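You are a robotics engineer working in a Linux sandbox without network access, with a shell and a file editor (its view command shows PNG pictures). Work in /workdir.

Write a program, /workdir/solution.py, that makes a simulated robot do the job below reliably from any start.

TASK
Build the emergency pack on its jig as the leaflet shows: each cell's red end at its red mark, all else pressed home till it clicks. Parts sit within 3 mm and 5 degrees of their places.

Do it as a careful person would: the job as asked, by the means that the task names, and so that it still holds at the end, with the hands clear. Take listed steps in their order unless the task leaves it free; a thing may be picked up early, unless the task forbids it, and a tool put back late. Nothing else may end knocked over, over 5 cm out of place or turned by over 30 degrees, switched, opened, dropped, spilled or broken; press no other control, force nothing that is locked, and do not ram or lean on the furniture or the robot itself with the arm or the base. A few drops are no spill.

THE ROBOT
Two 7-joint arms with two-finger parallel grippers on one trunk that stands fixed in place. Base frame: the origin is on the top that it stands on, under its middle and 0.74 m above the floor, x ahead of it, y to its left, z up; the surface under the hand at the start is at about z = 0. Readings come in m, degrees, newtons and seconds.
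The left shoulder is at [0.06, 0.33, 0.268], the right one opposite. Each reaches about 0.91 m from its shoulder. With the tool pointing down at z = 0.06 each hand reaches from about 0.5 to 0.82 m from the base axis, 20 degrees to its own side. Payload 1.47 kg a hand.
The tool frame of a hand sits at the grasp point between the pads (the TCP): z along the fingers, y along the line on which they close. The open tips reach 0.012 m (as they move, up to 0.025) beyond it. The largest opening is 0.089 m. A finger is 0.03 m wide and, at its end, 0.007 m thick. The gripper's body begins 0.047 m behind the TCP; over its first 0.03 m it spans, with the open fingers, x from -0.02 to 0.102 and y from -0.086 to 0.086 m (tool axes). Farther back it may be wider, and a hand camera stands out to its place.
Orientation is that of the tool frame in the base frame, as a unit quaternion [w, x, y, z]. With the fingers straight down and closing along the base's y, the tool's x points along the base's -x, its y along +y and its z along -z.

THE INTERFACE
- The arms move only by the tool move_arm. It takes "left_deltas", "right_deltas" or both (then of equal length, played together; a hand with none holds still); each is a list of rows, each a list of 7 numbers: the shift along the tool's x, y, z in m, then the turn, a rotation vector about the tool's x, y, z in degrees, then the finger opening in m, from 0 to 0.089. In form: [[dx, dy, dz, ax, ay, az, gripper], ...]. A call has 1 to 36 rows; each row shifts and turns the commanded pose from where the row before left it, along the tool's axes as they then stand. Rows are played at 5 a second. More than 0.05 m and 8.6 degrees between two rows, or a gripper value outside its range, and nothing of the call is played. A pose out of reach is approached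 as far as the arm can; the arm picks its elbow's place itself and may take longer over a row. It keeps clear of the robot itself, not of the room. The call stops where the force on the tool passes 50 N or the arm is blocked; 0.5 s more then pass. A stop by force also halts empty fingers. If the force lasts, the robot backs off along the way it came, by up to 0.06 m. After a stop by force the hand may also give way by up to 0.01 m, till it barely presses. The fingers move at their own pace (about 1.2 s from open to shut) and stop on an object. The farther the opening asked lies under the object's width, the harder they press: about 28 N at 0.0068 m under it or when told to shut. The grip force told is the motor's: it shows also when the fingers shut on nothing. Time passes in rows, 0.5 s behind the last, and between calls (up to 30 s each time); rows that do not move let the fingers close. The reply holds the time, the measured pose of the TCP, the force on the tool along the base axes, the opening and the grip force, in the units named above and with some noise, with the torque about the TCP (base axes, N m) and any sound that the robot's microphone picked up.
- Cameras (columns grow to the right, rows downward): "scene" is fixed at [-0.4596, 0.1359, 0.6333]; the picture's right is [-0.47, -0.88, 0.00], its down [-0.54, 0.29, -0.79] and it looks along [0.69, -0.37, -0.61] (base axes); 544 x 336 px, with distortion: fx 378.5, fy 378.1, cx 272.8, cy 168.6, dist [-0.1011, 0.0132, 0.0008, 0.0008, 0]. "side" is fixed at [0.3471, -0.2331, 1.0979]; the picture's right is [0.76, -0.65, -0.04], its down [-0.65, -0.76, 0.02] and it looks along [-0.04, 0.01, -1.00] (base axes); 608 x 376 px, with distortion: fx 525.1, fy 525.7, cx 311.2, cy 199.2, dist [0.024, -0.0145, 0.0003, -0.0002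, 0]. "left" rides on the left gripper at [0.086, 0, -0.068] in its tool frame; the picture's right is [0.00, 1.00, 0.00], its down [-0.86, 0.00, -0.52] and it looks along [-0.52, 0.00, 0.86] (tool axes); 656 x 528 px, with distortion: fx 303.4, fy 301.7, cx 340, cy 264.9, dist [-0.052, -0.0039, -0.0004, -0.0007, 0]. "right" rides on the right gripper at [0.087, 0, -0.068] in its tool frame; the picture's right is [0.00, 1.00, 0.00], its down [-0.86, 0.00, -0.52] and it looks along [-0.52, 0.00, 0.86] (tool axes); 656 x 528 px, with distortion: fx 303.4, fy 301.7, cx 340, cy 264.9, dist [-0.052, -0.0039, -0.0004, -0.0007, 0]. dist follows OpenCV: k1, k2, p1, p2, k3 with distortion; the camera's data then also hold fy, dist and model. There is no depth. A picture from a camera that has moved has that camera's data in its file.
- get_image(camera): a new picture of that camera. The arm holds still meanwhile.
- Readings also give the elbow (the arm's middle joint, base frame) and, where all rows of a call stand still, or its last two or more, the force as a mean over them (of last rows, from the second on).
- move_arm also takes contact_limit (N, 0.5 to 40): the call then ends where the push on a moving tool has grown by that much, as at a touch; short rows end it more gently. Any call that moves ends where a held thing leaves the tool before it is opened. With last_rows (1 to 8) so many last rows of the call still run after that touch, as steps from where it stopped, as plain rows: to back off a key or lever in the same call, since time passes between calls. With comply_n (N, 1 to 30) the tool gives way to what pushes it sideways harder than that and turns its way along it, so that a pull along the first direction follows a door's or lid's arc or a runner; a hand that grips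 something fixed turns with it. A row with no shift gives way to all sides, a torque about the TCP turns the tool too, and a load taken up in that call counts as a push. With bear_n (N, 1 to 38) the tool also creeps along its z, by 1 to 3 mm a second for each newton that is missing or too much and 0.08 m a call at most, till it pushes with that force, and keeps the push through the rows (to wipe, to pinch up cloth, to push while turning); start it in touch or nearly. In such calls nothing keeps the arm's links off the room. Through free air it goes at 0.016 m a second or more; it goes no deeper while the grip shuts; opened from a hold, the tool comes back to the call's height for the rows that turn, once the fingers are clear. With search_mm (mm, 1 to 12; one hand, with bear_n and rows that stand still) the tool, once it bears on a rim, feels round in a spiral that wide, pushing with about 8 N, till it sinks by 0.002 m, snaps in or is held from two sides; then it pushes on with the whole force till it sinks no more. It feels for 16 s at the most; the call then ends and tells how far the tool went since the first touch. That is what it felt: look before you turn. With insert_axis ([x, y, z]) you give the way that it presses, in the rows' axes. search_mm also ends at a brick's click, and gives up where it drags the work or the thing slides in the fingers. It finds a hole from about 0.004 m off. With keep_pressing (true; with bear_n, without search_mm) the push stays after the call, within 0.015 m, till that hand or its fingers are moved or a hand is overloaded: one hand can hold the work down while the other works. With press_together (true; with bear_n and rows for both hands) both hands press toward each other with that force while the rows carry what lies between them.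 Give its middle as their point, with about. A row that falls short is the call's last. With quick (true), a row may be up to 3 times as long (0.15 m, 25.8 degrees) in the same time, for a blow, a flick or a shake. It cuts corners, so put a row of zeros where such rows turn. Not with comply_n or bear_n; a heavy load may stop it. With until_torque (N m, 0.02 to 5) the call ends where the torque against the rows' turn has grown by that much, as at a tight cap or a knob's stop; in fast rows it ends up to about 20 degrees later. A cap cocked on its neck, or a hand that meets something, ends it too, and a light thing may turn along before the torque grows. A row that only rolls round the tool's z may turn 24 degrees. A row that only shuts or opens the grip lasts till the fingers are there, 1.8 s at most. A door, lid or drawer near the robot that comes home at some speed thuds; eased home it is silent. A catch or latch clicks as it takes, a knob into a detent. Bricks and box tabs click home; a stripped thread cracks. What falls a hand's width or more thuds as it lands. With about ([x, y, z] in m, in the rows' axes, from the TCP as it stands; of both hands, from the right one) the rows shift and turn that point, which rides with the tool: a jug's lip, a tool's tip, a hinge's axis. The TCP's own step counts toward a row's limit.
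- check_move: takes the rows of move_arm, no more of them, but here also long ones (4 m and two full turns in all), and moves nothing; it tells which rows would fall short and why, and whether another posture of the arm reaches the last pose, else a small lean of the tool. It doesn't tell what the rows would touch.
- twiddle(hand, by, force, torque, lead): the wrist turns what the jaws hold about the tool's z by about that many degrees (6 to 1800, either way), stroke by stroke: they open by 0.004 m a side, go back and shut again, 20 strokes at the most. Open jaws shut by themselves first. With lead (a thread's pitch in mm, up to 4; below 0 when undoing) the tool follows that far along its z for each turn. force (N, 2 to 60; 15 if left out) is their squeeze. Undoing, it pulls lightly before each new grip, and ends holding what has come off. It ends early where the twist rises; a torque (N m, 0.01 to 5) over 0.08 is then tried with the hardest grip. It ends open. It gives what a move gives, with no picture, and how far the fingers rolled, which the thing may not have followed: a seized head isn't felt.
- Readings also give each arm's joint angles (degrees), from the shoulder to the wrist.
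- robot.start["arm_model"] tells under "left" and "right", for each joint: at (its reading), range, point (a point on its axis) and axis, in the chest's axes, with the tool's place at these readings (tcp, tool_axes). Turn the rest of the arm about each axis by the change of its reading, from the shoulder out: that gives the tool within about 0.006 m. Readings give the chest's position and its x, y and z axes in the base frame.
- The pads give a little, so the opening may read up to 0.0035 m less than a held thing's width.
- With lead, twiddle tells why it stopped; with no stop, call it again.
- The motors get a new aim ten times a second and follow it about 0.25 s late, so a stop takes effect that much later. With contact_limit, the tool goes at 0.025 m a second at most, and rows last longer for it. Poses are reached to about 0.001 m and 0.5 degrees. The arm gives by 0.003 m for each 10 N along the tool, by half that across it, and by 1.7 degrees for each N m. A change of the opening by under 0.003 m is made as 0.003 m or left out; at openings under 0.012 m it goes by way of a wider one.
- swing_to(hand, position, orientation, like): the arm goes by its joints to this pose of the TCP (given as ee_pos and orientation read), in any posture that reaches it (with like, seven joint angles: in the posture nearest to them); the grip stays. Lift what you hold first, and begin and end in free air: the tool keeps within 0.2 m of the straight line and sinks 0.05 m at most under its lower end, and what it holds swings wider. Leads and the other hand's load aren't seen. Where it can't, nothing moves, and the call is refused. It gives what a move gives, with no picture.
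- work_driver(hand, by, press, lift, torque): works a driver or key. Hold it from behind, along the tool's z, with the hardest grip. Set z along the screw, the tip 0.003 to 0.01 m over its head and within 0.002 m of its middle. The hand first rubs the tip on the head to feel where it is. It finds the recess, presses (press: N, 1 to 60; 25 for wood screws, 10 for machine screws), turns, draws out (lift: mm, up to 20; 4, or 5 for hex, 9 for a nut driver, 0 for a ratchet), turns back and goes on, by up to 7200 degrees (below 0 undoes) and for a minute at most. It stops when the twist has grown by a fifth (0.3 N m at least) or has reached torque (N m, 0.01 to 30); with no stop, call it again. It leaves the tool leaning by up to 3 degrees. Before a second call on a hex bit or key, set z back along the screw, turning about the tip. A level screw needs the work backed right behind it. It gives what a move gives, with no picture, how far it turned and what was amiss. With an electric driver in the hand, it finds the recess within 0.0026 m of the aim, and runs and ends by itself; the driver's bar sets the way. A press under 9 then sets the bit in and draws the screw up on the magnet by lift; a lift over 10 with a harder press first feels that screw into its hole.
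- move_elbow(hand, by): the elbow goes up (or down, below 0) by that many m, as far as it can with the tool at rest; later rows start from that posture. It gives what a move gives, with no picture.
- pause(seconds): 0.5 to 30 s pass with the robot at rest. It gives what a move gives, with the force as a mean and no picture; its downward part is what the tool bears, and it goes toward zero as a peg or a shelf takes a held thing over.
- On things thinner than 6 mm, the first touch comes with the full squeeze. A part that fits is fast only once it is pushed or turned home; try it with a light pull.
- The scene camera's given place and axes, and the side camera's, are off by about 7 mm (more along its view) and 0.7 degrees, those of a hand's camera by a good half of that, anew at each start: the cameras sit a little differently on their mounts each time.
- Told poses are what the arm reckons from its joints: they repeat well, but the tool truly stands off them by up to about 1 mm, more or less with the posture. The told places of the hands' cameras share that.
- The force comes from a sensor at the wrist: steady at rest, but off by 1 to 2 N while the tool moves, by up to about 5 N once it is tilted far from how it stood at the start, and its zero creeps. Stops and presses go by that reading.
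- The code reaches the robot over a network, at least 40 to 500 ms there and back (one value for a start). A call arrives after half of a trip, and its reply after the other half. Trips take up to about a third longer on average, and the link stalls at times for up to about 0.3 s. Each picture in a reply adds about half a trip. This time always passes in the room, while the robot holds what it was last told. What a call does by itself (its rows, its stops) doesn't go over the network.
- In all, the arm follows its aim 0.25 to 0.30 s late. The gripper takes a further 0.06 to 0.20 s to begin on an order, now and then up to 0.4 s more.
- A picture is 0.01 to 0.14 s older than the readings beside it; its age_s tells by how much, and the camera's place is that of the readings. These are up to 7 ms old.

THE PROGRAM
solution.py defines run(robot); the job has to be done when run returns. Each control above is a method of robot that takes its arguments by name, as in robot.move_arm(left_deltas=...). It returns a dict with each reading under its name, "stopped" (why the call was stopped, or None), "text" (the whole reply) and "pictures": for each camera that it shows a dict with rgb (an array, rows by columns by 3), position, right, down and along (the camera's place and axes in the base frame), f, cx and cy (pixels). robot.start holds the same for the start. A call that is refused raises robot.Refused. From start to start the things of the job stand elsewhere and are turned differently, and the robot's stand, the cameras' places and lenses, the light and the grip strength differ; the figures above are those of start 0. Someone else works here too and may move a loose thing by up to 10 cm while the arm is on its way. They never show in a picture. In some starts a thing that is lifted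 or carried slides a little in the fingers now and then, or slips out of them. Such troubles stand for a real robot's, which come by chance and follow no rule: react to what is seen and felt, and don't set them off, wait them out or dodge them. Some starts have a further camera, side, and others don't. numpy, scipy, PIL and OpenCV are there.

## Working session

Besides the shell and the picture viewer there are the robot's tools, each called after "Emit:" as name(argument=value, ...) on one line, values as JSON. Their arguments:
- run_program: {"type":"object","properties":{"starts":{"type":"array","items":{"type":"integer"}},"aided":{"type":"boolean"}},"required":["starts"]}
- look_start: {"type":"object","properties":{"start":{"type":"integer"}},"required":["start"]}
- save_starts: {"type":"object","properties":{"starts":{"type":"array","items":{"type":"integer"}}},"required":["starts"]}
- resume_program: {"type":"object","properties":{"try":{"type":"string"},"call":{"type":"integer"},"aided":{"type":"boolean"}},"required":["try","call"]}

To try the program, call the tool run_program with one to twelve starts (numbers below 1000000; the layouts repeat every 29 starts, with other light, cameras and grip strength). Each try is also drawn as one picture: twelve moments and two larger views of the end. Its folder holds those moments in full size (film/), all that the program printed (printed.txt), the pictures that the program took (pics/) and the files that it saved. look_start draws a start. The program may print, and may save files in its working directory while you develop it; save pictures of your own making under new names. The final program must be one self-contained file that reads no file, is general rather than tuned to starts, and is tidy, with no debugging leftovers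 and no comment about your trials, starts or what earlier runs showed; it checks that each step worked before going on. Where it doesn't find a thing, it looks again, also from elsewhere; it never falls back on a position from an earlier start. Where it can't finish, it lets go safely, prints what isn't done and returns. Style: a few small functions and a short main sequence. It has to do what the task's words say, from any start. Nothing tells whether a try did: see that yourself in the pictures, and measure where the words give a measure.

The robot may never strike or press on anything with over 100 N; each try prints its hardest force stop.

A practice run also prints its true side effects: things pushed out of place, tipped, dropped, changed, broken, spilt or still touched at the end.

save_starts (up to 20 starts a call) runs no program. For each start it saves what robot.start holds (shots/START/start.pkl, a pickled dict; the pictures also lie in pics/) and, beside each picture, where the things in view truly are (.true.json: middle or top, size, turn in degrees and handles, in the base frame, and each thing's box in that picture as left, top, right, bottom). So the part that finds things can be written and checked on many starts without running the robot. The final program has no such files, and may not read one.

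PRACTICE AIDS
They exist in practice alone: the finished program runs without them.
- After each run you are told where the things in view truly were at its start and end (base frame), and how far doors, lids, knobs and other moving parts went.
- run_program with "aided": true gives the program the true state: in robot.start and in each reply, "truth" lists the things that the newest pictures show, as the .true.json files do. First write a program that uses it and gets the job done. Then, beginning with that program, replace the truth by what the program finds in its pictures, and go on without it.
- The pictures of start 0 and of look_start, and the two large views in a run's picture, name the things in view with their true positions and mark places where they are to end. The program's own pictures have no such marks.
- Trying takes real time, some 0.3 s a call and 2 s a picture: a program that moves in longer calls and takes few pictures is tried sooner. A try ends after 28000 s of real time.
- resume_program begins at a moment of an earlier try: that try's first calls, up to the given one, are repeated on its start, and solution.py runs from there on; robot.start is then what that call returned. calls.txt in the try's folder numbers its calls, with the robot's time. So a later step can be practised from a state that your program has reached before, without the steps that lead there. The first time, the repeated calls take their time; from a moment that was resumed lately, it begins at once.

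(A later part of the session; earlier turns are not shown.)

```bash
cd /workdir; python3 -c "
import pickle, numpy as np
for i in range(40):
    s=pickle.load(open(f'shots/{i}/start.pkl','rb'))
    p=s['pictures']
    print(i,s['left_ee_pos'],s['left_orientation'],s['right_ee_pos'],s['right_orientation'],s['left_joint angles'],s['right_joint angles'],list(p))
for i in range(12):
    s=pickle.load(open(f'shots/{i}/start.pkl','rb'))
    for c in ['left','right']:
        p=s['pictures'][c]; print(i,c,p['rgb'].shape,p['f'],p['fy'],p['cx'],p['cy'],p['dist'],p['model'],np.round(p['position']-s[c+'_ee_pos'],4),p['along'])
    print(s['arm_model']['left']['point'][0],s['arm_model']['right']['point'][0],s['chest position'])
"
```

```text
0 [0.3841, -0.077, 0.3012] [0.0, -0.001, 1.0, 0.0] [0.3709, -0.523, 0.3189] [0.0, -0.001, 1.0, -0.001] [48.4, 8.1, 3.3, 95.1, -0.4, 76.8, -128.1] [-59.5, -24.3, 22.4, 123.7, 9.1, 79.0, 139.3] ['scene', 'right', 'left', 'side']
1 [0.3645, 0.1432, 0.3457] [0.0, 0.0, 1.0, 0.0] [0.5152, -0.2927, 0.253] [-0.001, 0.001, 1.0, -0.001] [44.5, -23.9, -10.2, 120.5, -4.1, 83.1, -144.3] [100.1, -40.3, -76.6, 113.8, -39.7, 80.3, -144.4] ['scene', 'right', 'left', 'side']
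2 [0.4617, 0.0356, 0.2199] [0.0, 0.0, 1.0, 0.0] [0.4053, -0.3021, 0.3069] [0.0, 0.0, 1.0, 0.0] [20.4, 6.0, 16.5, 111.4, -1.9, 62.9, -142.3] [78.3, -50.2, -49.5, 126.0, -35.8, 91.5, -139.7] ['scene', 'right', 'left', 'side']
3 [0.3443, 0.4714, 0.3419] [-0.001, 0.002, 1.0, -0.002] [0.4618, 0.0315, 0.2428] [0.0, 0.0, 1.0, 0.0] [-50.2, -33.0, 17.1, 126.6, 9.3, 85.4, 143.3] [34.1, 13.1, 8.8, 98.3, -2.2, 68.8, -136.5] ['scene', 'right', 'left', 'side']
4 [0.3897, 0.2494, 0.3502] [0.001, 0.0, 1.0, 0.0] [0.3892, -0.0455, 0.3065] [0.0, 0.0, 1.0, 0.0] [82.2, -45.1, -44.2, 120.3, -29.7, 94.7, -134.9] [34.0, -8.7, 6.4, 113.4, 1.0, 75.2, -140.0] ['scene', 'right', 'left', 'side']
5 [0.453, 0.4381, 0.2553] [0.0, -0.001, 1.0, 0.0] [0.3903, -0.029, 0.296] [0.0, 0.0, 1.0, 0.0] [-49.7, -15.2, 31.3, 125.8, 8.5, 67.5, 157.5] [69.6, -6.9, -25.7, 112.6, -3.1, 73.8, -135.1] ['scene', 'right', 'left', 'side']
6 [0.3934, 0.2437, 0.3395] [0.0, 0.0, 1.0, 0.0] [0.3754, -0.1131, 0.3075] [0.0, 0.0, 1.0, 0.0] [68.9, -36.6, -38.7, 122.5, -21.9, 87.8, -143.0] [53.6, -19.6, -16.2, 122.7, -5.6, 76.2, -140.3] ['scene', 'right', 'left', 'side']
7 [0.441, 0.1402, 0.2594] [0.0, -0.001, 1.0, 0.0] [0.3833, -0.26, 0.3235] [0.0, 0.0, 1.0, 0.003] [46.7, -10.1, -18.9, 122.0, -3.5, 67.6, -150.6] [62.7, -38.6, -36.2, 127.3, -21.5, 85.7, -145.5] ['scene', 'right', 'left', 'side']
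8 [0.4628, -0.0114, 0.3406] [0.0, 0.0, 1.0, 0.0] [0.4029, -0.4164, 0.2653] [-0.001, 0.0, 1.0, 0.0] [26.9, 10.4, 15.2, 86.1, -2.7, 83.9, -137.8] [-61.8, -32.1, 39.3, 133.1, 20.5, 73.8, 147.0] ['scene', 'right', 'left', 'side']
9 [0.3885, 0.0499, 0.3253] [0.0, 0.0, 1.0, 0.0] [0.4818, -0.3861, 0.2586] [0.0, 0.001, 1.0, 0.0] [34.0, -9.3, 5.9, 110.9, 1.0, 78.3, -140.3] [88.7, -57.9, -67.0, 117.6, -51.3, 92.6, -146.0] ['scene', 'right', 'left', 'side']
10 [0.4146, 0.4921, 0.2834] [0.0, 0.0, 1.0, -0.001] [0.4984, -0.0025, 0.2548] [0.0, 0.0, 1.0, 0.0] [-59.6, -20.0, 30.4, 124.9, 10.5, 72.9, 146.1] [17.6, 15.0, 21.9, 94.8, -5.9, 71.3, -139.2] ['scene', 'right', 'left', 'side']
11 [0.4631, -0.0048, 0.32] [0.001, 0.0, 1.0, 0.0] [0.476, -0.4666, 0.3012] [0.0, 0.0, 1.0, 0.001] [27.4, 9.1, 13.7, 91.1, -2.3, 80.0, -138.7] [-65.2, -11.2, 43.0, 113.5, 8.0, 75.0, 155.1] ['scene', 'right', 'left', 'side']
12 [0.1055, 0.7276, 0.3347] [0.0, 0.0, 1.0, 0.0] [0.4625, -0.028, 0.3387] [0.001, 0.001, 1.0, 0.001] [-81.6, -15.3, -1.7, 115.2, -0.4, 80.0, 96.8] [26.4, 4.9, 11.0, 93.1, -0.9, 82.0, -142.3] ['scene', 'right', 'left', 'side']
13 [0.4342, 0.1627, 0.2859] [0.001, -0.002, 1.0, 0.001] [0.4106, -0.2146, 0.2554] [-0.001, 0.003, 1.0, -0.001] [48.6, -14.3, -22.0, 121.2, -5.7, 72.1, -150.8] [87.1, -40.8, -54.8, 130.6, -33.0, 78.1, -131.9] ['scene', 'right', 'left', 'side']
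14 [0.094, 0.7291, 0.2971] [0.0, 0.0, 1.0, 0.0] [0.3896, 0.044, 0.3183] [0.001, 0.0, 1.0, 0.001] [-84.3, -15.2, -0.7, 121.3, -0.2, 73.9, 95.0] [42.8, 3.6, 6.0, 97.8, -0.4, 78.4, -131.1] ['scene', 'right', 'left', 'side']
15 [0.359, 0.1567, 0.3437] [0.0, 0.0, 1.0, 0.0] [0.4268, -0.1782, 0.2831] [0.0, 0.0, 1.0, 0.0] [67.4, -30.0, -27.8, 122.2, -13.6, 85.1, -136.0] [57.2, -18.4, -30.4, 123.8, -9.6, 72.5, -149.1] ['scene', 'right', 'left', 'side']
16 [0.4417, 0.1376, 0.2816] [0.0, 0.0, 1.0, 0.0] [0.4251, -0.1837, 0.2739] [0.0, 0.0, 1.0, 0.001] [47.1, -10.3, -18.8, 118.6, -3.5, 71.2, -150.3] [66.1, -21.5, -38.5, 125.7, -13.8, 71.8, -146.0] ['scene', 'right', 'left', 'side']
17 [0.3867, -0.06, 0.3211] [0.0, 0.001, 1.0, 0.0] [0.0768, -0.6231, 0.341] [0.0, 0.0, 1.0, 0.0] [43.5, 5.8, 7.0, 94.7, -0.7, 79.5, -129.5] [-79.5, -36.2, -5.0, 130.2, -2.9, 85.9, 96.7] ['scene', 'right', 'left', 'side']
18 [0.3907, -0.0296, 0.3213] [0.0, 0.0, 1.0, 0.0] [0.0658, -0.6235, 0.3498] [0.0, 0.0, 1.0, 0.0] [42.0, 1.8, 5.5, 99.5, -0.2, 78.7, -132.4] [-81.6, -35.9, -4.9, 128.6, -2.9, 87.2, 94.5] ['scene', 'right', 'left', 'side']
19 [0.4233, 0.1871, 0.2619] [0.0, 0.0, 1.0, 0.0] [0.4179, -0.1986, 0.2779] [0.0, 0.0, 1.0, 0.0] [73.1, -24.2, -44.8, 127.5, -17.8, 71.0, -143.0] [65.7, -24.7, -38.6, 127.1, -15.8, 73.3, -145.7] ['scene', 'right', 'left', 'side']
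20 [0.4585, -0.0641, 0.259] [0.0, -0.001, 1.0, 0.001] [0.4203, -0.4836, 0.2488] [0.0, 0.0, 1.0, 0.0] [40.8, 16.8, 4.7, 90.5, -1.5, 72.8, -134.3] [-70.7, -21.9, 42.2, 129.3, 15.7, 68.0, 143.4] ['scene', 'right', 'left', 'side']
21 [0.4262, 0.18, 0.2813] [0.0, 0.0, 1.0, 0.0] [0.6652, -0.3304, 0.2158] [0.0, 0.0, 1.0, 0.0] [31.9, -16.0, -8.6, 124.4, -2.5, 71.5, -155.5] [-37.7, 38.3, 54.2, 81.0, -31.2, 76.4, -162.1] ['scene', 'right', 'left', 'side']
22 [0.4278, 0.1768, 0.2952] [0.0, 0.0, 1.0, 0.0] [0.4139, -0.2073, 0.2466] [0.001, 0.0, 1.0, 0.0] [73.1, -22.4, -42.8, 121.5, -15.5, 75.8, -143.6] [88.4, -39.5, -56.3, 131.1, -33.1, 76.1, -131.8] ['scene', 'right', 'left', 'side']
23 [0.3845, 0.0751, 0.3306] [0.0, 0.0, 1.0, 0.0] [0.4002, -0.3305, 0.3489] [0.0, -0.001, 1.0, 0.0] [43.6, -13.0, -4.8, 113.7, -1.1, 79.3, -140.9] [75.8, -50.2, -46.4, 119.7, -34.2, 98.2, -143.9] ['scene', 'right', 'left', 'side']
24 [0.3848, -0.0748, 0.3021] [0.0, -0.001, 1.0, 0.0] [0.3836, -0.4427, 0.2885] [0.0, 0.0, 1.0, 0.0] [44.1, 7.9, 7.8, 95.3, -1.1, 76.9, -127.9] [-57.6, -31.7, 30.6, 131.7, 15.9, 76.8, 145.4] ['scene', 'right', 'left', 'side']
25 [0.379, 0.2652, 0.3141] [0.0, 0.0, 1.0, -0.001] [0.4509, -0.1027, 0.2692] [0.0, -0.001, 1.0, 0.0] [47.9, -34.9, -27.2, 130.2, -15.3, 81.9, -152.8] [26.5, -4.7, 3.5, 115.4, 0.3, 69.3, -150.2] ['scene', 'right', 'left', 'side']
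26 [0.3336, 0.2045, 0.3496] [0.0, 0.0, 1.0, 0.0] [0.5056, -0.0896, 0.2416] [0.0, -0.001, 1.0, 0.0] [57.1, -37.9, -22.0, 127.2, -13.3, 88.7, -140.2] [7.5, 6.9, 21.9, 107.0, -2.8, 66.6, -149.6] ['scene', 'right', 'left', 'side']
27 [0.4015, 0.2308, 0.2888] [0.0, 0.0, 1.0, 0.0] [0.3681, -0.1337, 0.3097] [0.001, -0.001, 1.0, 0.0] [69.6, -34.5, -41.9, 129.2, -22.7, 78.9, -142.2] [59.3, -24.3, -21.9, 125.2, -9.1, 77.5, -139.0] ['scene', 'right', 'left', 'side']
28 [0.4105, 0.2129, 0.3169] [-0.001, 0.001, 1.0, 0.001] [0.5495, -0.3302, 0.216] [0.0, 0.001, 1.0, 0.0] [23.0, -21.2, -3.7, 123.3, -1.5, 78.0, -160.2] [-74.0, 49.1, 96.1, 110.0, -49.5, 81.4, -144.8] ['scene', 'right', 'left', 'side']
29 [0.3886, -0.0486, 0.2959] [0.0, 0.0, 1.0, 0.0] [0.4454, -0.4607, 0.2868] [0.0, 0.0, 1.0, 0.0] [45.8, 4.4, 3.4, 100.6, -0.3, 75.1, -130.7] [-71.5, -20.8, 45.6, 121.3, 15.3, 74.1, 148.0] ['scene', 'right', 'left', 'side']
30 [0.3786, 0.1012, 0.3424] [0.0, 0.0, 1.0, 0.0] [0.361, -0.1523, 0.3339] [0.0, 0.0, 1.0, -0.001] [50.2, -17.2, -12.2, 115.3, -3.6, 81.5, -141.0] [61.4, -28.0, -23.8, 123.4, -11.0, 82.7, -138.4] ['scene', 'right', 'left', 'side']
31 [0.3882, 0.05, 0.3378] [0.001, 0.0, 1.0, -0.001] [0.4597, -0.4466, 0.2598] [0.0, 0.0, 1.0, 0.0] [34.1, -9.4, 5.8, 109.0, 0.9, 80.2, -140.3] [-65.4, -16.4, 44.5, 123.4, 12.2, 68.8, 153.5] ['scene', 'right', 'left', 'side']
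32 [0.3886, 0.4094, 0.3496] [-0.001, -0.001, 1.0, 0.0] [0.4955, 0.0881, 0.2407] [0.0, 0.0, 1.0, 0.0] [-54.4, -32.4, 29.5, 122.0, 15.3, 87.1, 150.5] [40.2, 26.4, 4.8, 79.6, -2.2, 74.0, -134.9] ['scene', 'right', 'left', 'side']
33 [0.4931, 0.303, 0.2955] [0.001, 0.0, 1.0, 0.0] [0.4593, -0.0596, 0.2451] [0.0, 0.0, 1.0, 0.0] [96.8, -46.3, -67.3, 112.2, -41.9, 89.8, -141.8] [27.8, 1.8, 6.4, 112.0, -0.2, 66.2, -145.7] ['scene', 'right', 'left', 'side']
34 [0.4869, 0.3388, 0.2597] [0.001, -0.001, 1.0, -0.001] [0.5108, -0.0052, 0.2872] [0.0, 0.0, 1.0, 0.0] [91.9, -51.2, -68.4, 118.0, -46.4, 87.6, -143.3] [16.8, 16.4, 22.6, 87.8, -6.4, 77.1, -139.9] ['scene', 'right', 'left', 'side']
35 [0.4078, 0.2186, 0.2637] [-0.001, 0.0, 1.0, 0.0] [0.4551, -0.2017, 0.3006] [0.0, 0.0, 1.0, 0.0] [71.2, -31.8, -44.3, 131.3, -22.4, 73.9, -141.9] [94.3, -32.1, -60.8, 116.5, -28.0, 81.6, -137.8] ['scene', 'right', 'left', 'side']
36 [0.3858, 0.0669, 0.2926] [0.0, -0.001, 1.0, 0.0] [0.4407, -0.3021, 0.2641] [0.0, 0.0, 1.0, 0.0] [36.0, -11.6, 2.7, 118.7, 0.6, 72.9, -141.5] [75.5, -39.3, -56.6, 127.5, -32.7, 78.8, -146.9] ['scene', 'right', 'left', 'side']
37 [0.4628, -0.0138, 0.295] [0.0, 0.0, 1.0, 0.0] [0.3587, -0.5052, 0.3505] [0.0, 0.001, 1.0, 0.0] [28.3, 10.2, 13.5, 93.8, -2.4, 76.3, -137.8] [-59.8, -28.0, 22.2, 121.1, 10.3, 85.2, 139.2] ['scene', 'right', 'left', 'side']
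38 [0.4479, 0.1162, 0.269] [-0.001, -0.001, 1.0, 0.0] [0.3882, -0.2518, 0.3261] [0.0, 0.0, 1.0, 0.0] [33.9, -6.4, -4.8, 117.2, -0.5, 69.3, -150.6] [63.3, -36.7, -36.2, 125.9, -20.7, 85.4, -145.4] ['scene', 'right', 'left', 'side']
39 [0.3819, 0.5144, 0.3124] [0.0, 0.0, 1.0, 0.0] [0.4615, 0.0295, 0.2911] [0.0, -0.001, 1.0, 0.0] [-62.6, -24.0, 26.9, 123.7, 10.8, 78.2, 140.0] [33.9, 12.0, 9.0, 91.8, -1.9, 76.3, -137.0] ['scene', 'right', 'left', 'side']
0 left (528, 656, 3) 303.4 301.7 340.0 264.9 [-0.052  -0.0039 -0.0004 -0.0007  0.    ] radial [-0.0873 -0.0007  0.0676] [ 0.5166  0.0016 -0.8562]
0 right (528, 656, 3) 303.4 301.7 340.0 264.9 [-0.052  -0.0039 -0.0004 -0.0007  0.    ] radial [-0.086  -0.0004  0.0674] [ 0.5179  0.0009 -0.8555]
[0.06, 0.33, 0.0] [0.06, -0.33, 0.0] [-0.0, -0.0001, 0.2678]
1 left (528, 656, 3) 303.4 301.7 340.0 264.9 [-0.052  -0.0039 -0.0004 -0.0007  0.    ] radial [-0.0876  0.      0.0674] [ 0.5177  0.0009 -0.8556]
1 right (528, 656, 3) 303.4 301.7 340.0 264.9 [-0.052  -0.0039 -0.0004 -0.0007  0.    ] radial [-0.0857 -0.0005  0.0676] [ 0.5162 -0.     -0.8565]
[0.06, 0.33, 0.0] [0.06, -0.33, 0.0] [-0.0, 0.0001, 0.268]
2 left (528, 656, 3) 303.4 301.7 340.0 264.9 [-0.052  -0.0039 -0.0004 -0.0007  0.    ] radial [-0.0877 -0.0003  0.0674] [ 0.5178  0.0016 -0.8555]
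2 right (528, 656, 3) 303.4 301.7 340.0 264.9 [-0.052  -0.0039 -0.0004 -0.0007  0.    ] radial [-0.0854 -0.0005  0.0665] [ 0.518   0.0012 -0.8554]
[0.06, 0.33, 0.0] [0.06, -0.33, 0.0] [-0.0, -0.0, 0.2681]
3 left (528, 656, 3) 303.4 301.7 340.0 264.9 [-0.052  -0.0039 -0.0004 -0.0007  0.    ] radial [-0.0874  0.0004  0.0676] [ 0.5168 -0.0042 -0.8561]
3 right (528, 656, 3) 303.4 301.7 340.0 264.9 [-0.052  -0.0039 -0.0004 -0.0007  0.    ] radial [-0.0858 -0.0006  0.0677] [ 5.179e-01 -4.000e-04 -8.554e-01]
[0.06, 0.33, 0.0] [0.06, -0.33, 0.0] [-0.0, 0.0, 0.2681]
4 left (528, 656, 3) 303.4 301.7 340.0 264.9 [-0.052  -0.0039 -0.0004 -0.0007  0.    ] radial [-0.0875 -0.0002  0.0673] [ 0.518  -0.0016 -0.8554]
4 right (528, 656, 3) 303.4 301.7 340.0 264.9 [-0.052  -0.0039 -0.0004 -0.0007  0.    ] radial [-0.086  -0.0003  0.0675] [ 5.175e-01 -7.000e-04 -8.557e-01]
[0.06, 0.33, 0.0] [0.06, -0.33, 0.0] [-0.0001, 0.0001, 0.268]
5 left (528, 656, 3) 303.4 301.7 340.0 264.9 [-0.052  -0.0039 -0.0004 -0.0007  0.    ] radial [-0.0875 -0.0002  0.0675] [ 0.5174  0.0014 -0.8557]
5 right (528, 656, 3) 303.4 301.7 340.0 264.9 [-0.052  -0.0039 -0.0004 -0.0007  0.    ] radial [-0.0859 -0.0005  0.0675] [ 5.168e-01  7.000e-04 -8.562e-01]
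[0.06, 0.33, 0.0] [0.06, -0.33, 0.0] [0.0, -0.0002, 0.2679]
6 left (528, 656, 3) 303.4 301.7 340.0 264.9 [-0.052  -0.0039 -0.0004 -0.0007  0.    ] radial [-0.0876 -0.0002  0.0674] [ 5.171e-01 -7.000e-04 -8.559e-01]
6 right (528, 656, 3) 303.4 301.7 340.0 264.9 [-0.052  -0.0039 -0.0004 -0.0007  0.    ] radial [-0.086  -0.0006  0.0673] [ 5.176e-01 -3.000e-04 -8.557e-01]
[0.06, 0.33, 0.0] [0.06, -0.33, 0.0] [0.0002, 0.0, 0.2679]
7 left (528, 656, 3) 303.4 301.7 340.0 264.9 [-0.052  -0.0039 -0.0004 -0.0007  0.    ] radial [-0.0875 -0.0004  0.0675] [ 0.5184  0.     -0.8551]
7 right (528, 656, 3) 303.4 301.7 340.0 264.9 [-0.052  -0.0039 -0.0004 -0.0007  0.    ] radial [-0.0858 -0.0009  0.0676] [ 0.5173  0.0037 -0.8558]
[0.06, 0.33, 0.0] [0.06, -0.33, 0.0] [0.0, -0.0002, 0.2678]
8 left (528, 656, 3) 303.4 301.7 340.0 264.9 [-0.052  -0.0039 -0.0004 -0.0007  0.    ] radial [-0.0878 -0.0003  0.0676] [ 0.5181 -0.     -0.8553]
8 right (528, 656, 3) 303.4 301.7 340.0 264.9 [-0.052  -0.0039 -0.0004 -0.0007  0.    ] radial [-0.0858 -0.0005  0.0677] [ 5.172e-01 -8.000e-04 -8.559e-01]
[0.06, 0.33, 0.0] [0.06, -0.33, 0.0] [-0.0, 0.0, 0.268]
9 left (528, 656, 3) 303.4 301.7 340.0 264.9 [-0.052  -0.0039 -0.0004 -0.0007  0.    ] radial [-0.0873 -0.0007  0.0673] [ 0.516  -0.0011 -0.8566]
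9 right (528, 656, 3) 303.4 301.7 340.0 264.9 [-0.052  -0.0039 -0.0004 -0.0007  0.    ] radial [-0.0859 -0.0002  0.0674] [ 0.5167 -0.002  -0.8562]
[0.06, 0.33, 0.0] [0.06, -0.33, 0.0] [0.0001, 0.0001, 0.2681]
10 left (528, 656, 3) 303.4 301.7 340.0 264.9 [-0.052  -0.0039 -0.0004 -0.0007  0.    ] radial [-0.0872 -0.0002  0.0673] [ 0.5178 -0.0028 -0.8556]
10 right (528, 656, 3) 303.4 301.7 340.0 264.9 [-0.052  -0.0039 -0.0004 -0.0007  0.    ] radial [-0.0857 -0.0007  0.0676] [ 0.5187 -0.0022 -0.855 ]
[0.06, 0.33, 0.0] [0.06, -0.33, 0.0] [0.0002, -0.0, 0.2681]
11 left (528, 656, 3) 303.4 301.7 340.0 264.9 [-0.052  -0.0039 -0.0004 -0.0007  0.    ] radial [-0.0877 -0.0002  0.0669] [ 5.203e-01 -7.000e-04 -8.540e-01]
11 right (528, 656, 3) 303.4 301.7 340.0 264.9 [-0.052  -0.0039 -0.0004 -0.0007  0.    ] radial [-0.0855 -0.0005  0.0676] [ 0.5173  0.001  -0.8558]
[0.06, 0.33, 0.0] [0.06, -0.33, 0.0] [-0.0001, -0.0001, 0.2679]
```

```bash
cd /workdir; python3 -c "
import cv2, numpy as np
ims=[cv2.imread(f'runs/003_start8/pics/000_{c}.png') for c in ['left','right']]
cv2.imwrite('view/a.png',np.hstack(ims))
ims=[cv2.imread(f'shots/{i}/pics/000_{c}.png') for i,c in [(2,'left'),(3,'right'),(4,'right'),(13,'left'),(14,'right'),(22,'left')]]
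cv2.imwrite('view/b.png',np.vstack([np.hstack(ims[:3]),np.hstack(ims[3:])]))
"
```

```text
(no output)
```

View /workdir/view/b.png

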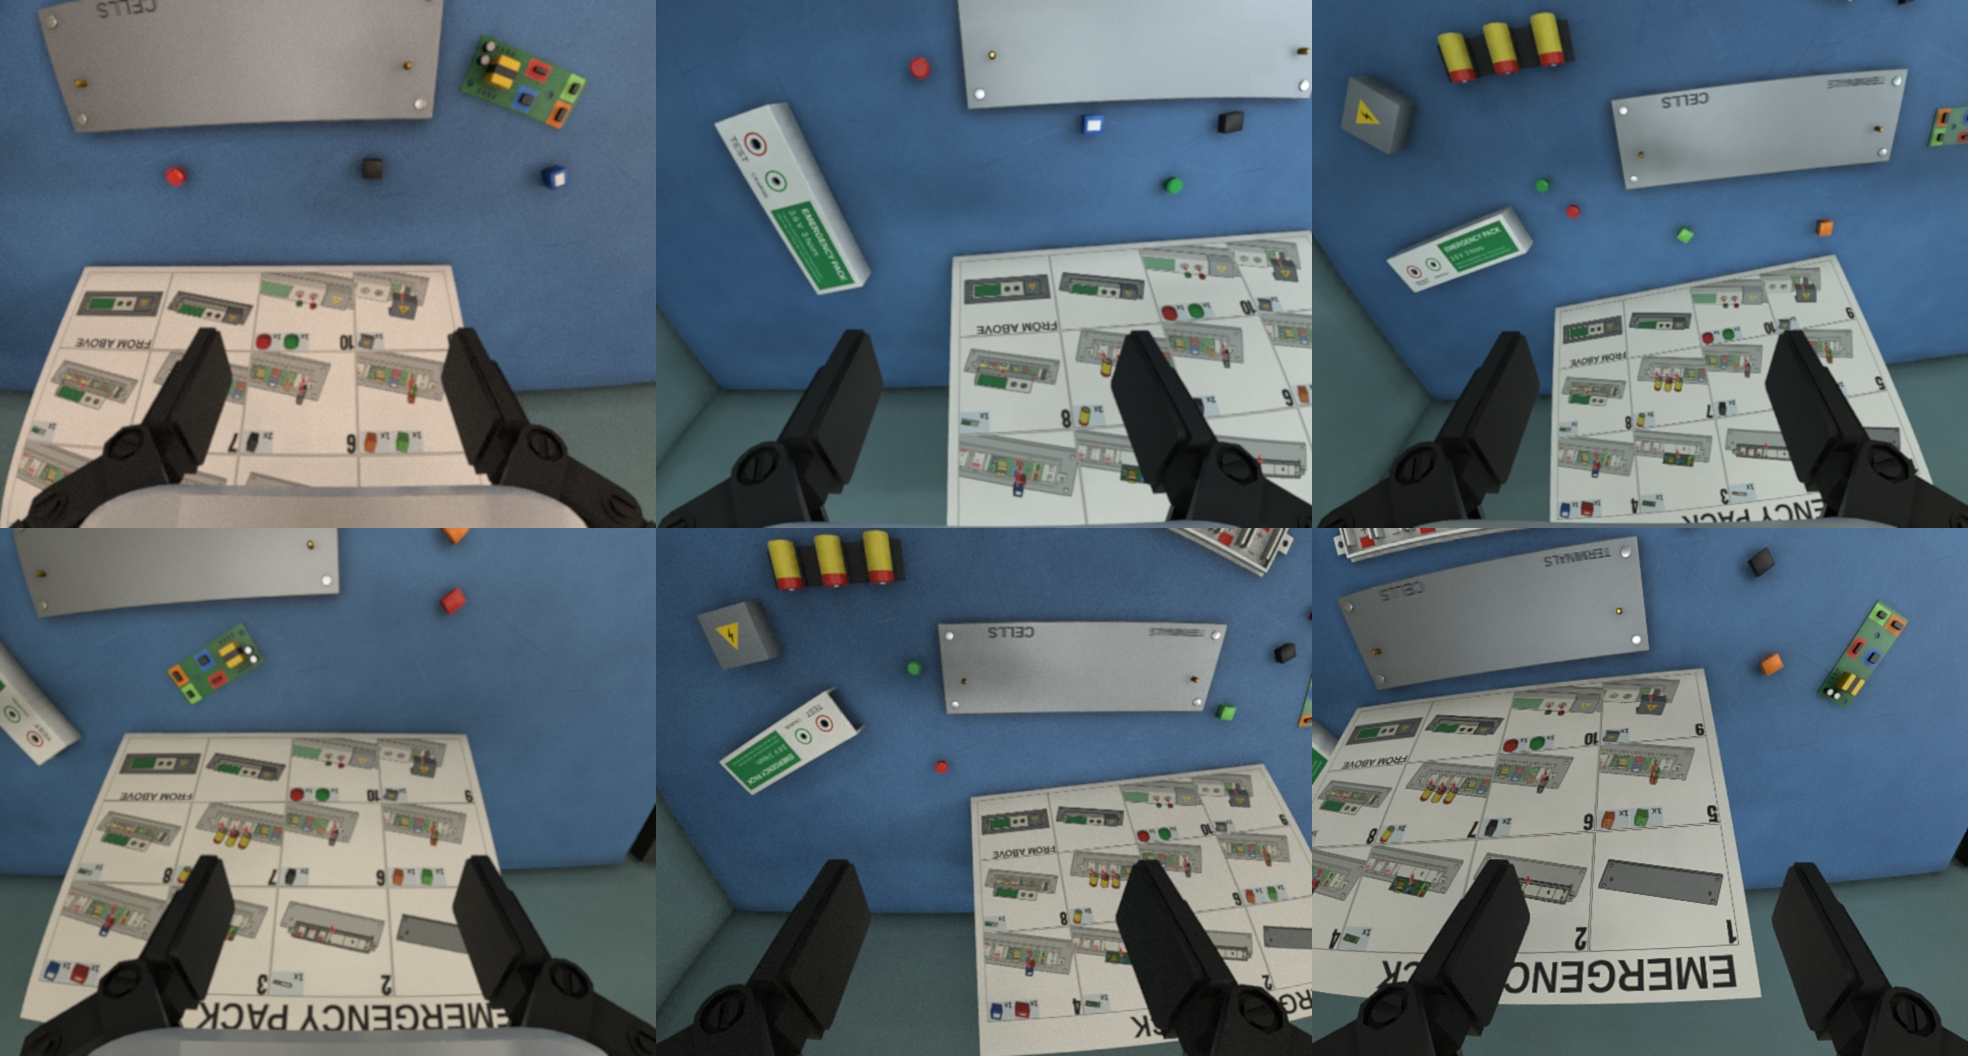

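```bash
cd /workdir; mkdir -p dev; cat > dev/base.py <<'E'
import numpy as np, cv2, pickle, json
from scipy.spatial.transform import Rotation as Rot
def quatR(q): return Rot.from_quat([q[1],q[2],q[3],q[0]]).as_matrix()
def Rquat(R):
    q=Rot.from_matrix(R).as_quat(); return [float(q[3]),float(q[0]),float(q[1]),float(q[2])]
def Rz(d): return Rot.from_euler('z',d,degrees=True).as_matrix()
def Ry(d): return Rot.from_euler('y',d,degrees=True).as_matrix()
def Rx(d): return Rot.from_euler('x',d,degrees=True).as_matrix()
DOWN=np.diag([-1.,1,-1])
def down(yaw,pitch=0): return Rz(yaw)@Ry(-pitch)@DOWN
class B:
    def __init__(s,robot):
        s.r=robot; s.last=robot.start; s.grip={h:min(.089,robot.start[h+'_opening']) for h in('left','right')}
    def pose(s,h): return np.array(s.last[h+'_ee_pos']),quatR(s.last[h+'_orientation'])
    def rows(s,h,p,R=None,g=None,step=.045,astep=8):
        p0,R0=s.pose(h); R=R0 if R is None else R
        if g is not None: s.grip[h]=g
        rv=Rot.from_matrix(R0.T@R).as_rotvec()
        n=max(1,int(np.ceil(max(np.linalg.norm(p-p0)/step,np.degrees(np.linalg.norm(rv))/astep))))
        out=[]
        for i in range(n):
            Ri=R0@Rot.from_rotvec(rv*i/n).as_matrix()
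            out.append([*map(float,Ri.T@(p-p0)/n),*map(float,np.degrees(rv)/n),float(s.grip[h])])
        return out
    def go(s,h,p,R=None,g=None,step=.045,astep=8,**k):
        rows=s.rows(h,np.array(p,float),R,g,step,astep)
        for i in range(0,len(rows),36):
            s.last=s.r.move_arm(**{h+'_deltas':rows[i:i+36]},**k)
            if s.last['stopped']: break
        return s.last
    def img(s,c):
        s.last=s.r.get_image(camera=c); return s.last['pictures'][c]
E
cat dev/base.py > solution.py; cat >> solution.py <<'E'
def run(robot):
    b=B(robot)
    h='left'
    r=b.go('right',[.35,-.5,.3])
    print(r['text'], list(r), list(r['pictures']))
    n=np.array([-.81,0,.585]); up=np.array([.585,0,.81]); foot=np.array([.515,-.09,0])
    R=down(0,12)
    for u in (.28,.19,.10):
        for y in (.15,.05,-.05,-.15)[::1 if u!=.19 else -1]:
            p=foot+up*u+n*.05+[0,y,0]
            r=b.go(h,p,R)
            print(p,r[h+'_ee_pos'],r['stopped'],r['time_s'])
            r=robot.get_image(camera=h)
    print(r['text'],list(r))
E
```

```text
(no output)
```

Emit:
run_program(starts=[8], aided=true)

```text
start 8: the program ran to its end; ended at 25 s after 25 calls; force stops 0; side effects: none; picture: runs/004_start8/film.png
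truly, at the start (base frame, m): white pack case middle [0.201, -0.062, 0.008], turned -93.0 degrees; charger board middle [0.339, 0.166, 0.01], turned -81.0 degrees; yellow cell middle [0.191, -0.272, 0.015], turned -93.0 degrees; yellow cell middle [0.189, -0.32, 0.015], turned -93.0 degrees; yellow cell middle [0.187, -0.368, 0.015], turned -93.0 degrees; blue relay middle [0.472, 0.067, 0.009], turned 80.0 degrees; red fuse middle [0.41, -0.071, 0.006], turned -132.0 degrees; orange mains terminal middle [0.433, -0.024, 0.007], turned -80.0 degrees; green lamp terminal middle [0.351, 0.302, 0.007], turned 66.0 degrees; cord grip middle [0.114, -0.097, 0.006], turned -145.0 degrees; cord grip middle [0.222, 0.275, 0.006], turned -12.0 degrees; long pack lid middle [0.309, -0.342, 0.015], turned 91.0 degrees; grey terminal cover middle [0.025, -0.118, 0.015], turned -169.0 degrees; red test button middle [0.383, -0.403, 0.007], turned 2.0 degrees; green charge lens middle [0.271, -0.504, 0.007], turned -37.0 degrees; emergency pack leaflet middle [0.614, -0.094, 0.133], turned -89.0 degrees
truly, at the end (base frame, m): white pack case middle [0.201, -0.062, 0.008], turned -93.0 degrees; charger board middle [0.339, 0.166, 0.01], turned -81.0 degrees; yellow cell middle [0.191, -0.272, 0.015], turned -93.0 degrees; yellow cell middle [0.189, -0.32, 0.015], turned -93.0 degrees; yellow cell middle [0.187, -0.368, 0.015], turned -93.0 degrees; blue relay middle [0.472, 0.067, 0.009], turned 80.0 degrees; red fuse middle [0.41, -0.071, 0.006], turned -132.0 degrees; orange mains terminal middle [0.433, -0.024, 0.007], turned -80.0 degrees; green lamp terminal middle [0.351, 0.302, 0.007], turned 66.0 degrees; cord grip middle [0.114, -0.097, 0.006], turned -145.0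 degrees; cord grip middle [0.222, 0.275, 0.006], turned -12.0 degrees; long pack lid middle [0.309, -0.342, 0.015], turned 91.0 degrees; grey terminal cover middle [0.025, -0.118, 0.015], turned -169.0 degrees; red test button middle [0.383, -0.403, 0.007], turned 2.0 degrees; green charge lens middle [0.271, -0.504, 0.007], turned -37.0 degrees; emergency pack leaflet middle [0.615, -0.094, 0.133], turned -90.0 degrees
time_s: 2.0
left_ee_pos: [0.4628, -0.0114, 0.3406]
left_orientation: [0.0, 0.0, 1.0, 0.0]
left_ft_force: [0.0, 0.0, 0.0]
left_moment: [0.0, 0.01, 0.0]
left_opening: 0.0887
left_grasp_force: 0.0
left_joint angles: [26.9, 10.4, 15.2, 86.1, -2.7, 83.9, -137.8]
left_elbow: [0.145, 0.2711, 0.547]
right_ee_pos: [0.3499, -0.4999, 0.2995]
right_orientation: [-0.001, 0.001, 1.0, 0.0]
right_ft_force: [0.2, 0.0, 0.0]
right_moment: [0.0, 0.03, 0.0]
right_opening: 0.0887
right_grasp_force: 0.1
right_joint angles: [-65.5, -32.3, 27.4, 131.1, 14.5, 78.6, 135.3]
right_elbow: [0.0329, -0.2132, 0.541]
right joints allow a turn about the tool's z of: [100.0, -360.0]
chest position: [-0.0, 0.0, 0.268]
chest axes: [[1.0, 0.0, 0.0], [0.0, 1.0, 0.0], [0.0, 0.0, 1.0]] ['stopped', 'text', 'time_s', 'left_ee_pos', 'left_orientation', 'left_ft_force', 'left_moment', 'left_opening', 'left_grasp_force', 'left_joint angles', 'left_elbow', 'right_ee_pos', 'right_orientation', 'right_ft_force', 'right_moment', 'right_opening', 'right_grasp_force', 'right_joint angles', 'right_elbow', "right joints allow a turn about the tool's z of", 'chest position', 'chest axes', 'truth', 'pictures'] []
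[0.6383  0.06    0.25605] [0.6386, 0.0599, 0.2558] None 3.8
[ 0.6383  -0.04     0.25605] [0.6393, -0.0394, 0.2569] None 5.4
[ 0.6383  -0.14     0.25605] [0.6366, -0.1143, 0.2559] None 7.4
[ 0.6383  -0.24     0.25605] [0.6363, -0.1151, 0.2548] None 8.8
[ 0.58565 -0.24     0.18315] [0.6284, -0.1294, 0.2458] None 10.4
[ 0.58565 -0.14     0.18315] [0.5865, -0.1405, 0.1841] None 12.9
[ 0.58565 -0.04     0.18315] [0.5836, -0.0407, 0.1846] None 14.6
[0.58565 0.06    0.18315] [0.5856, 0.0608, 0.1824] None 16.3
[0.533   0.06    0.11025] [0.5339, 0.0601, 0.11] None 18.6
[ 0.533   -0.04     0.11025] [0.5324, -0.0399, 0.1094] None 20.3
[ 0.533   -0.14     0.11025] [0.5325, -0.1394, 0.1109] None 22.7
[ 0.533   -0.24     0.11025] [0.5331, -0.2394, 0.1082] None 24.5
taken ['stopped', 'text', 'taken', 'truth', 'pictures']
```

```bash
cd /workdir; ls runs/004_start8 runs/004_start8/pics; cat runs/004_start8/calls.txt | head -8; python3 -c "
import cv2, numpy as np, glob
fs=sorted(glob.glob('runs/004_start8/pics/*left.png'))[-12:]
ims=[cv2.rotate(cv2.imread(f),cv2.ROTATE_180) for f in fs]
cv2.imwrite('view/a.png',np.vstack([np.hstack(ims[:3]),np.hstack([ims[7],ims[6],ims[5]])]))
cv2.imwrite('view/b.png',np.vstack([np.hstack(ims[8:10]),np.hstack(ims[10:12])]))
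"
```

```text
runs/004_start8:
calls.txt
film
film.png
pics
printed.txt
solution.py

runs/004_start8/pics:
000_left.json
000_left.png
000_right.json
000_right.png
000_scene.json
000_scene.png
000_side.json
000_side.png
003_left.json
003_left.png
006_left.json
006_left.png
008_left.json
008_left.png
010_left.json
010_left.png
012_left.json
012_left.png
015_left.json
015_left.png
017_left.json
017_left.png
020_left.json
020_left.png
022_left.json
022_left.png
024_left.json
024_left.png
027_left.json
027_left.png
029_left.json
029_left.png
1 2.0 s move_arm
2 3.8 s move_arm
3 4.0 s get_image
4 5.4 s move_arm
5 5.7 s get_image
6 7.4 s move_arm
7 7.6 s get_image
8 8.8 s move_arm
```

View /workdir/view/a.png

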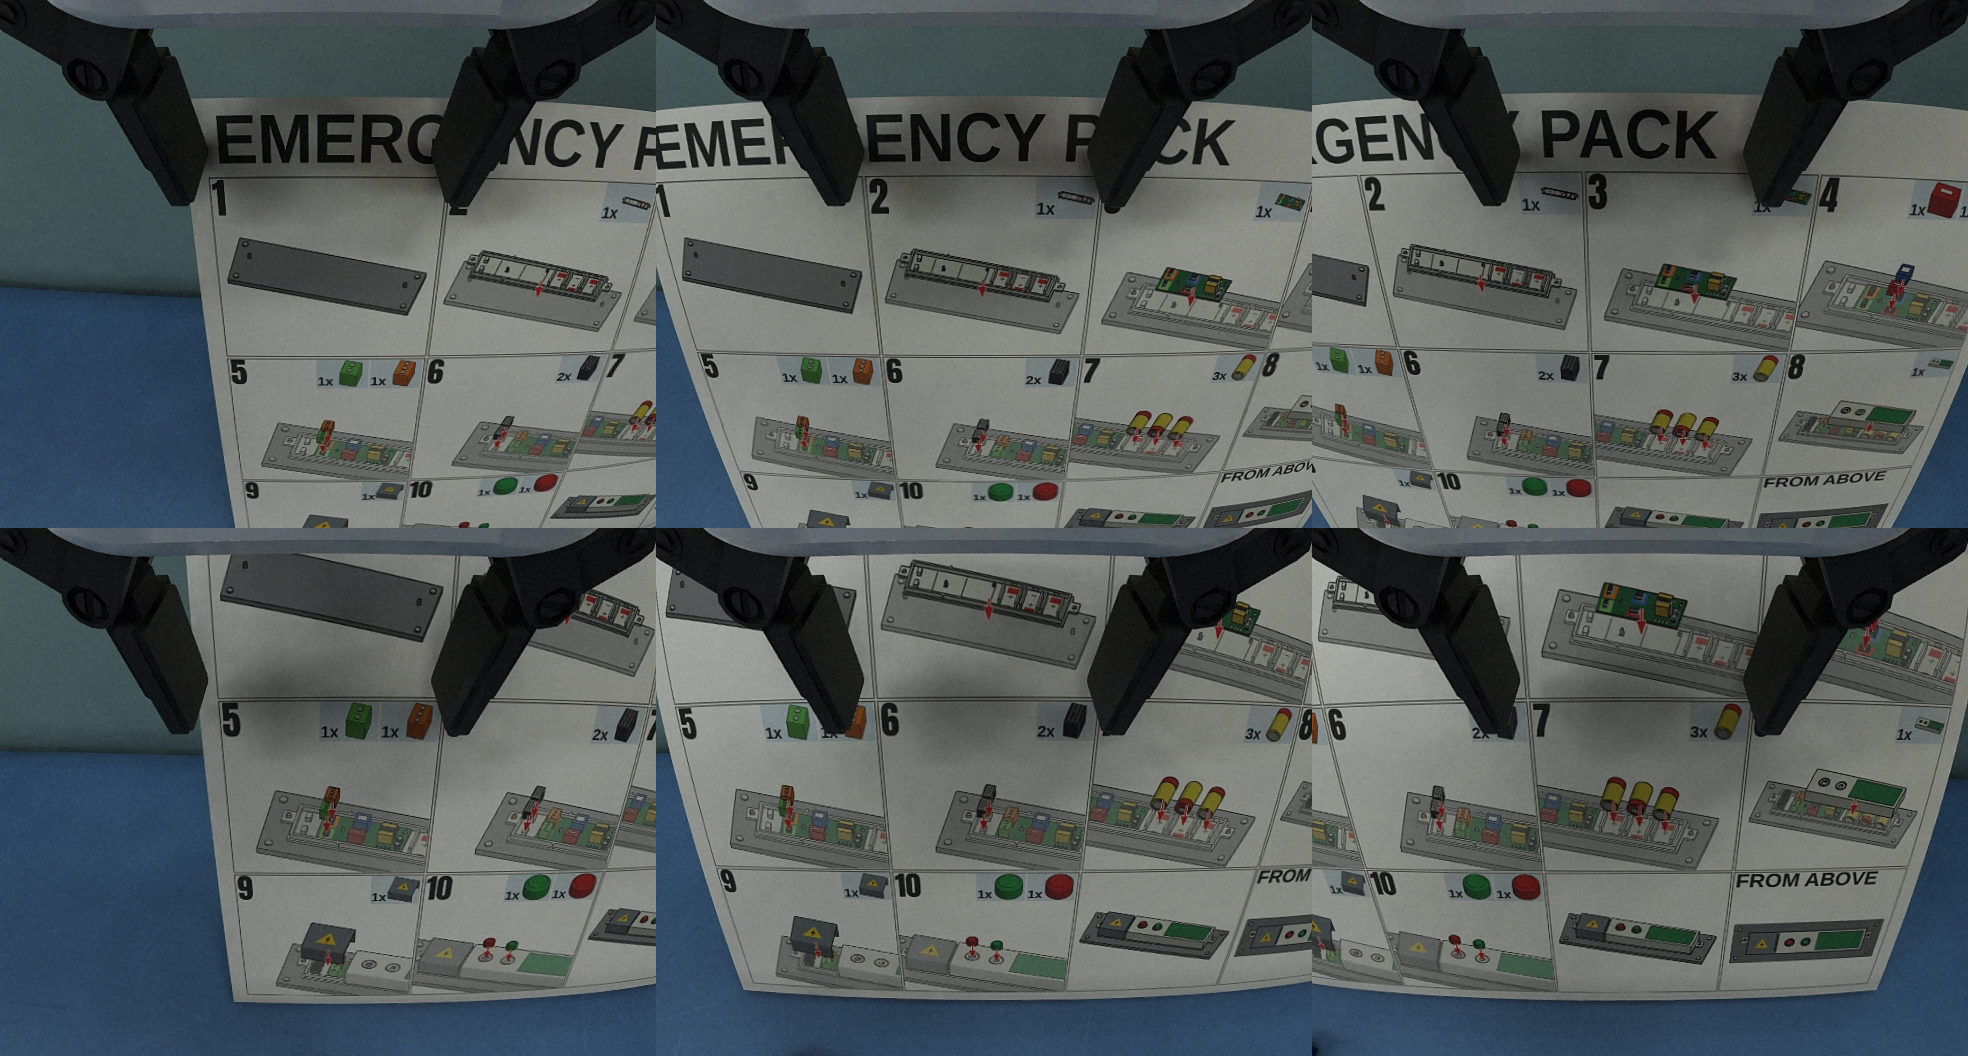

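```bash
cd /workdir; python3 -c "
import cv2, numpy as np, glob
fs=sorted(glob.glob('runs/004_start8/pics/*left.png'))[-12:]
ims=[cv2.rotate(cv2.imread(f),cv2.ROTATE_180) for f in fs]
def c(i,x,y,w=240,h=180): return cv2.resize(cv2.convertScaleAbs(ims[i][y:y+h,x:x+w],alpha=1.7),None,fx=2.7,fy=2.7,interpolation=cv2.INTER_CUBIC)
cv2.imwrite('view/a.png',np.vstack([np.hstack([c(6,215,10),c(5,215,10),c(2,416,175)]),np.hstack([c(7,210,170),c(6,215,170),c(5,200,170)]),np.hstack([c(8,215,170),c(9,215,170),c(11,215,170)])]))
"
```

```text
(no output)
```

View /workdir/view/a.png

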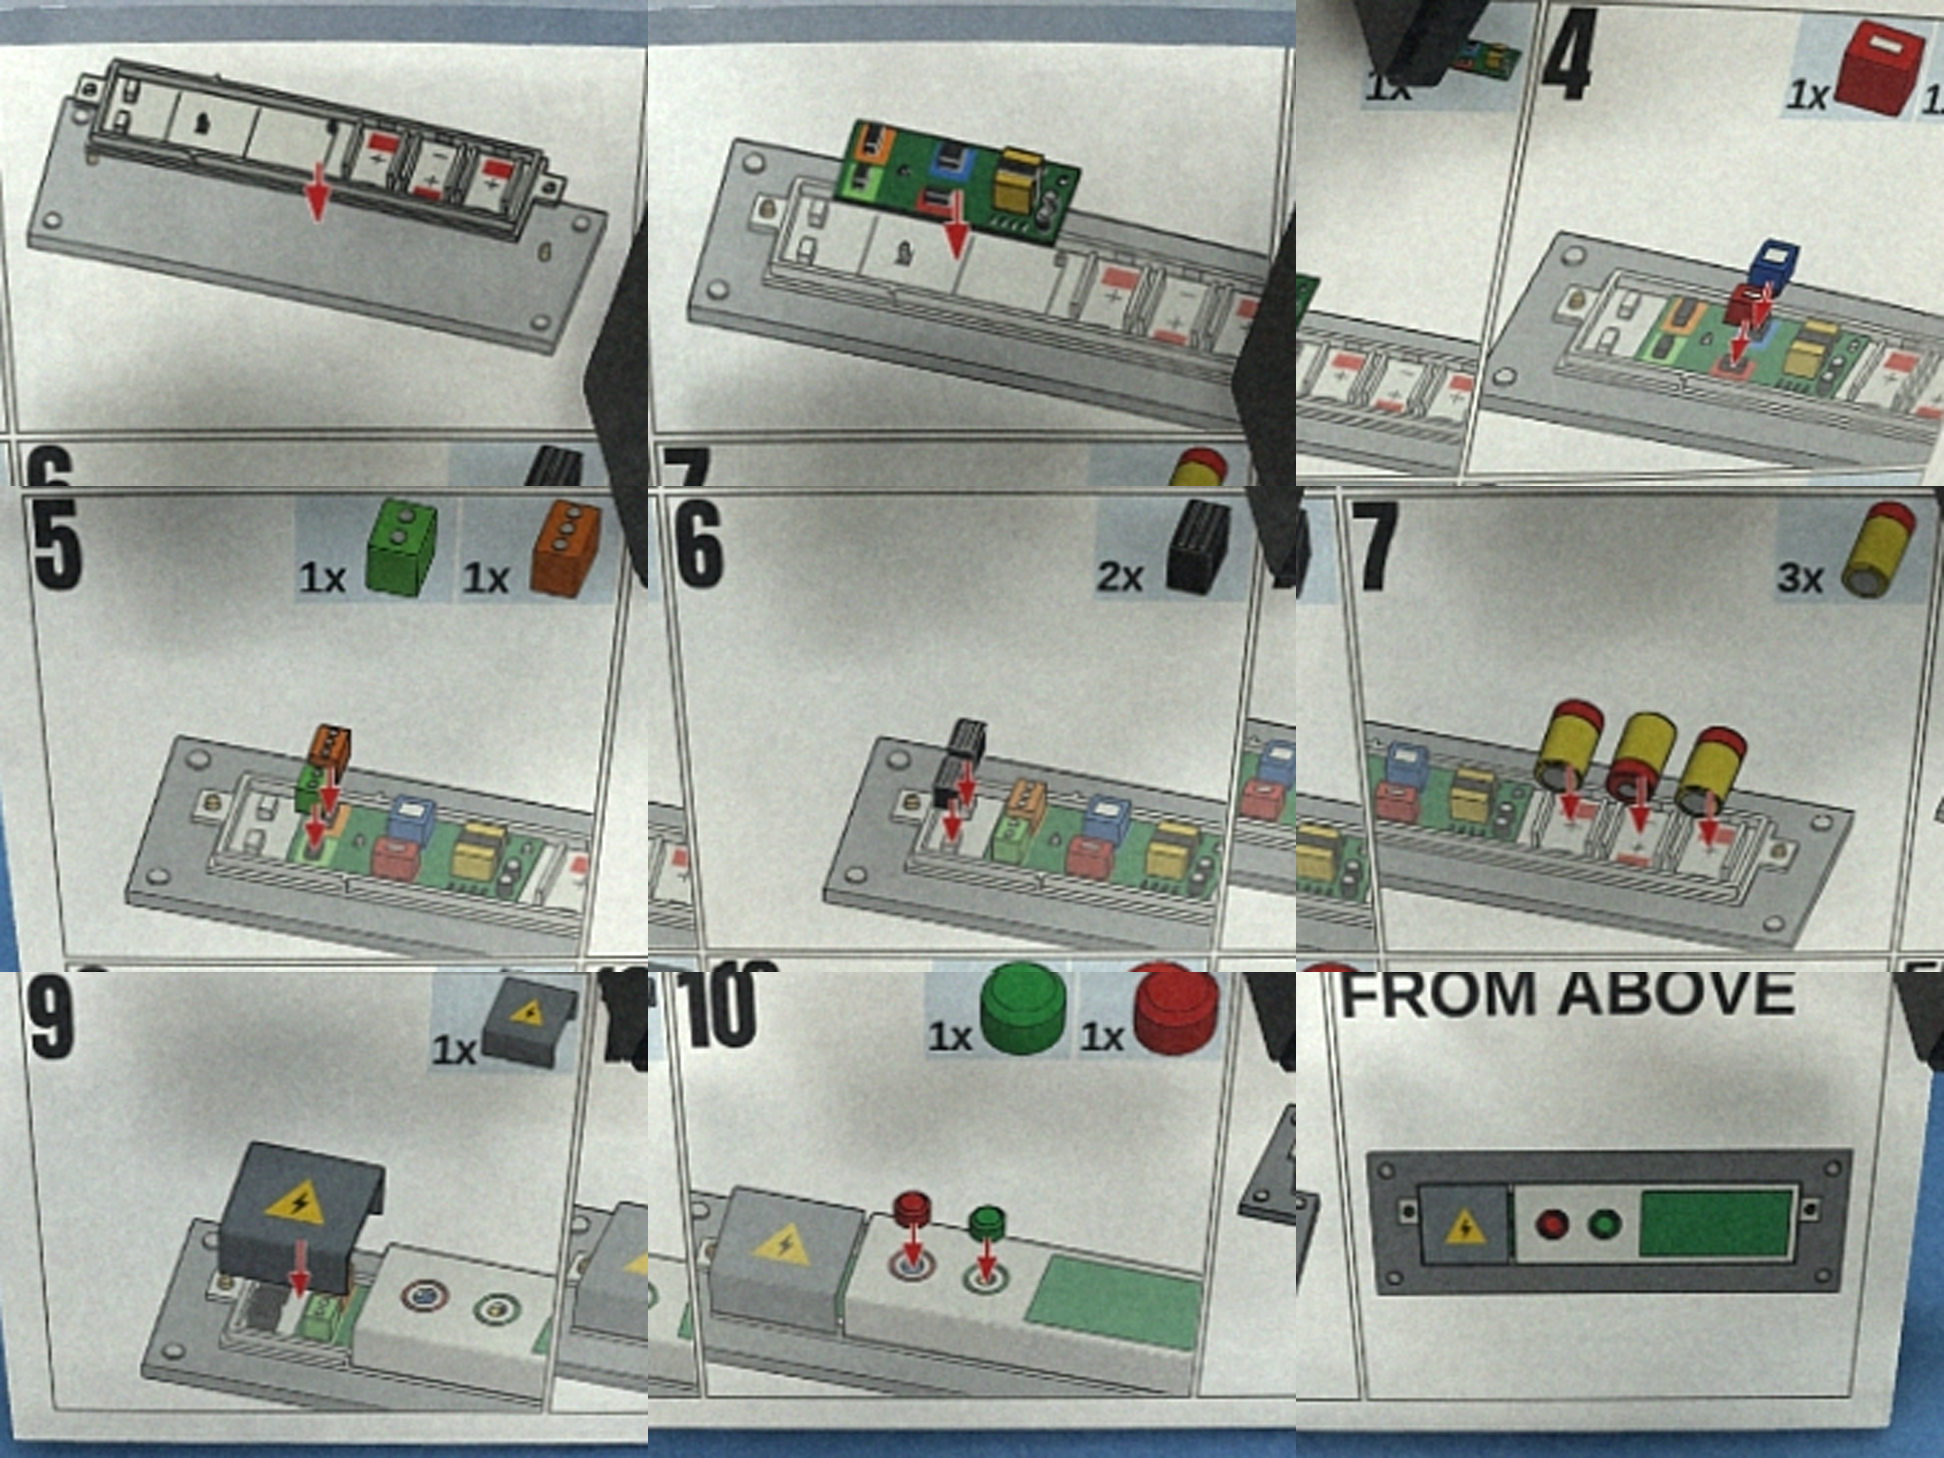

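View /workdir/runs/004_start8/film.png

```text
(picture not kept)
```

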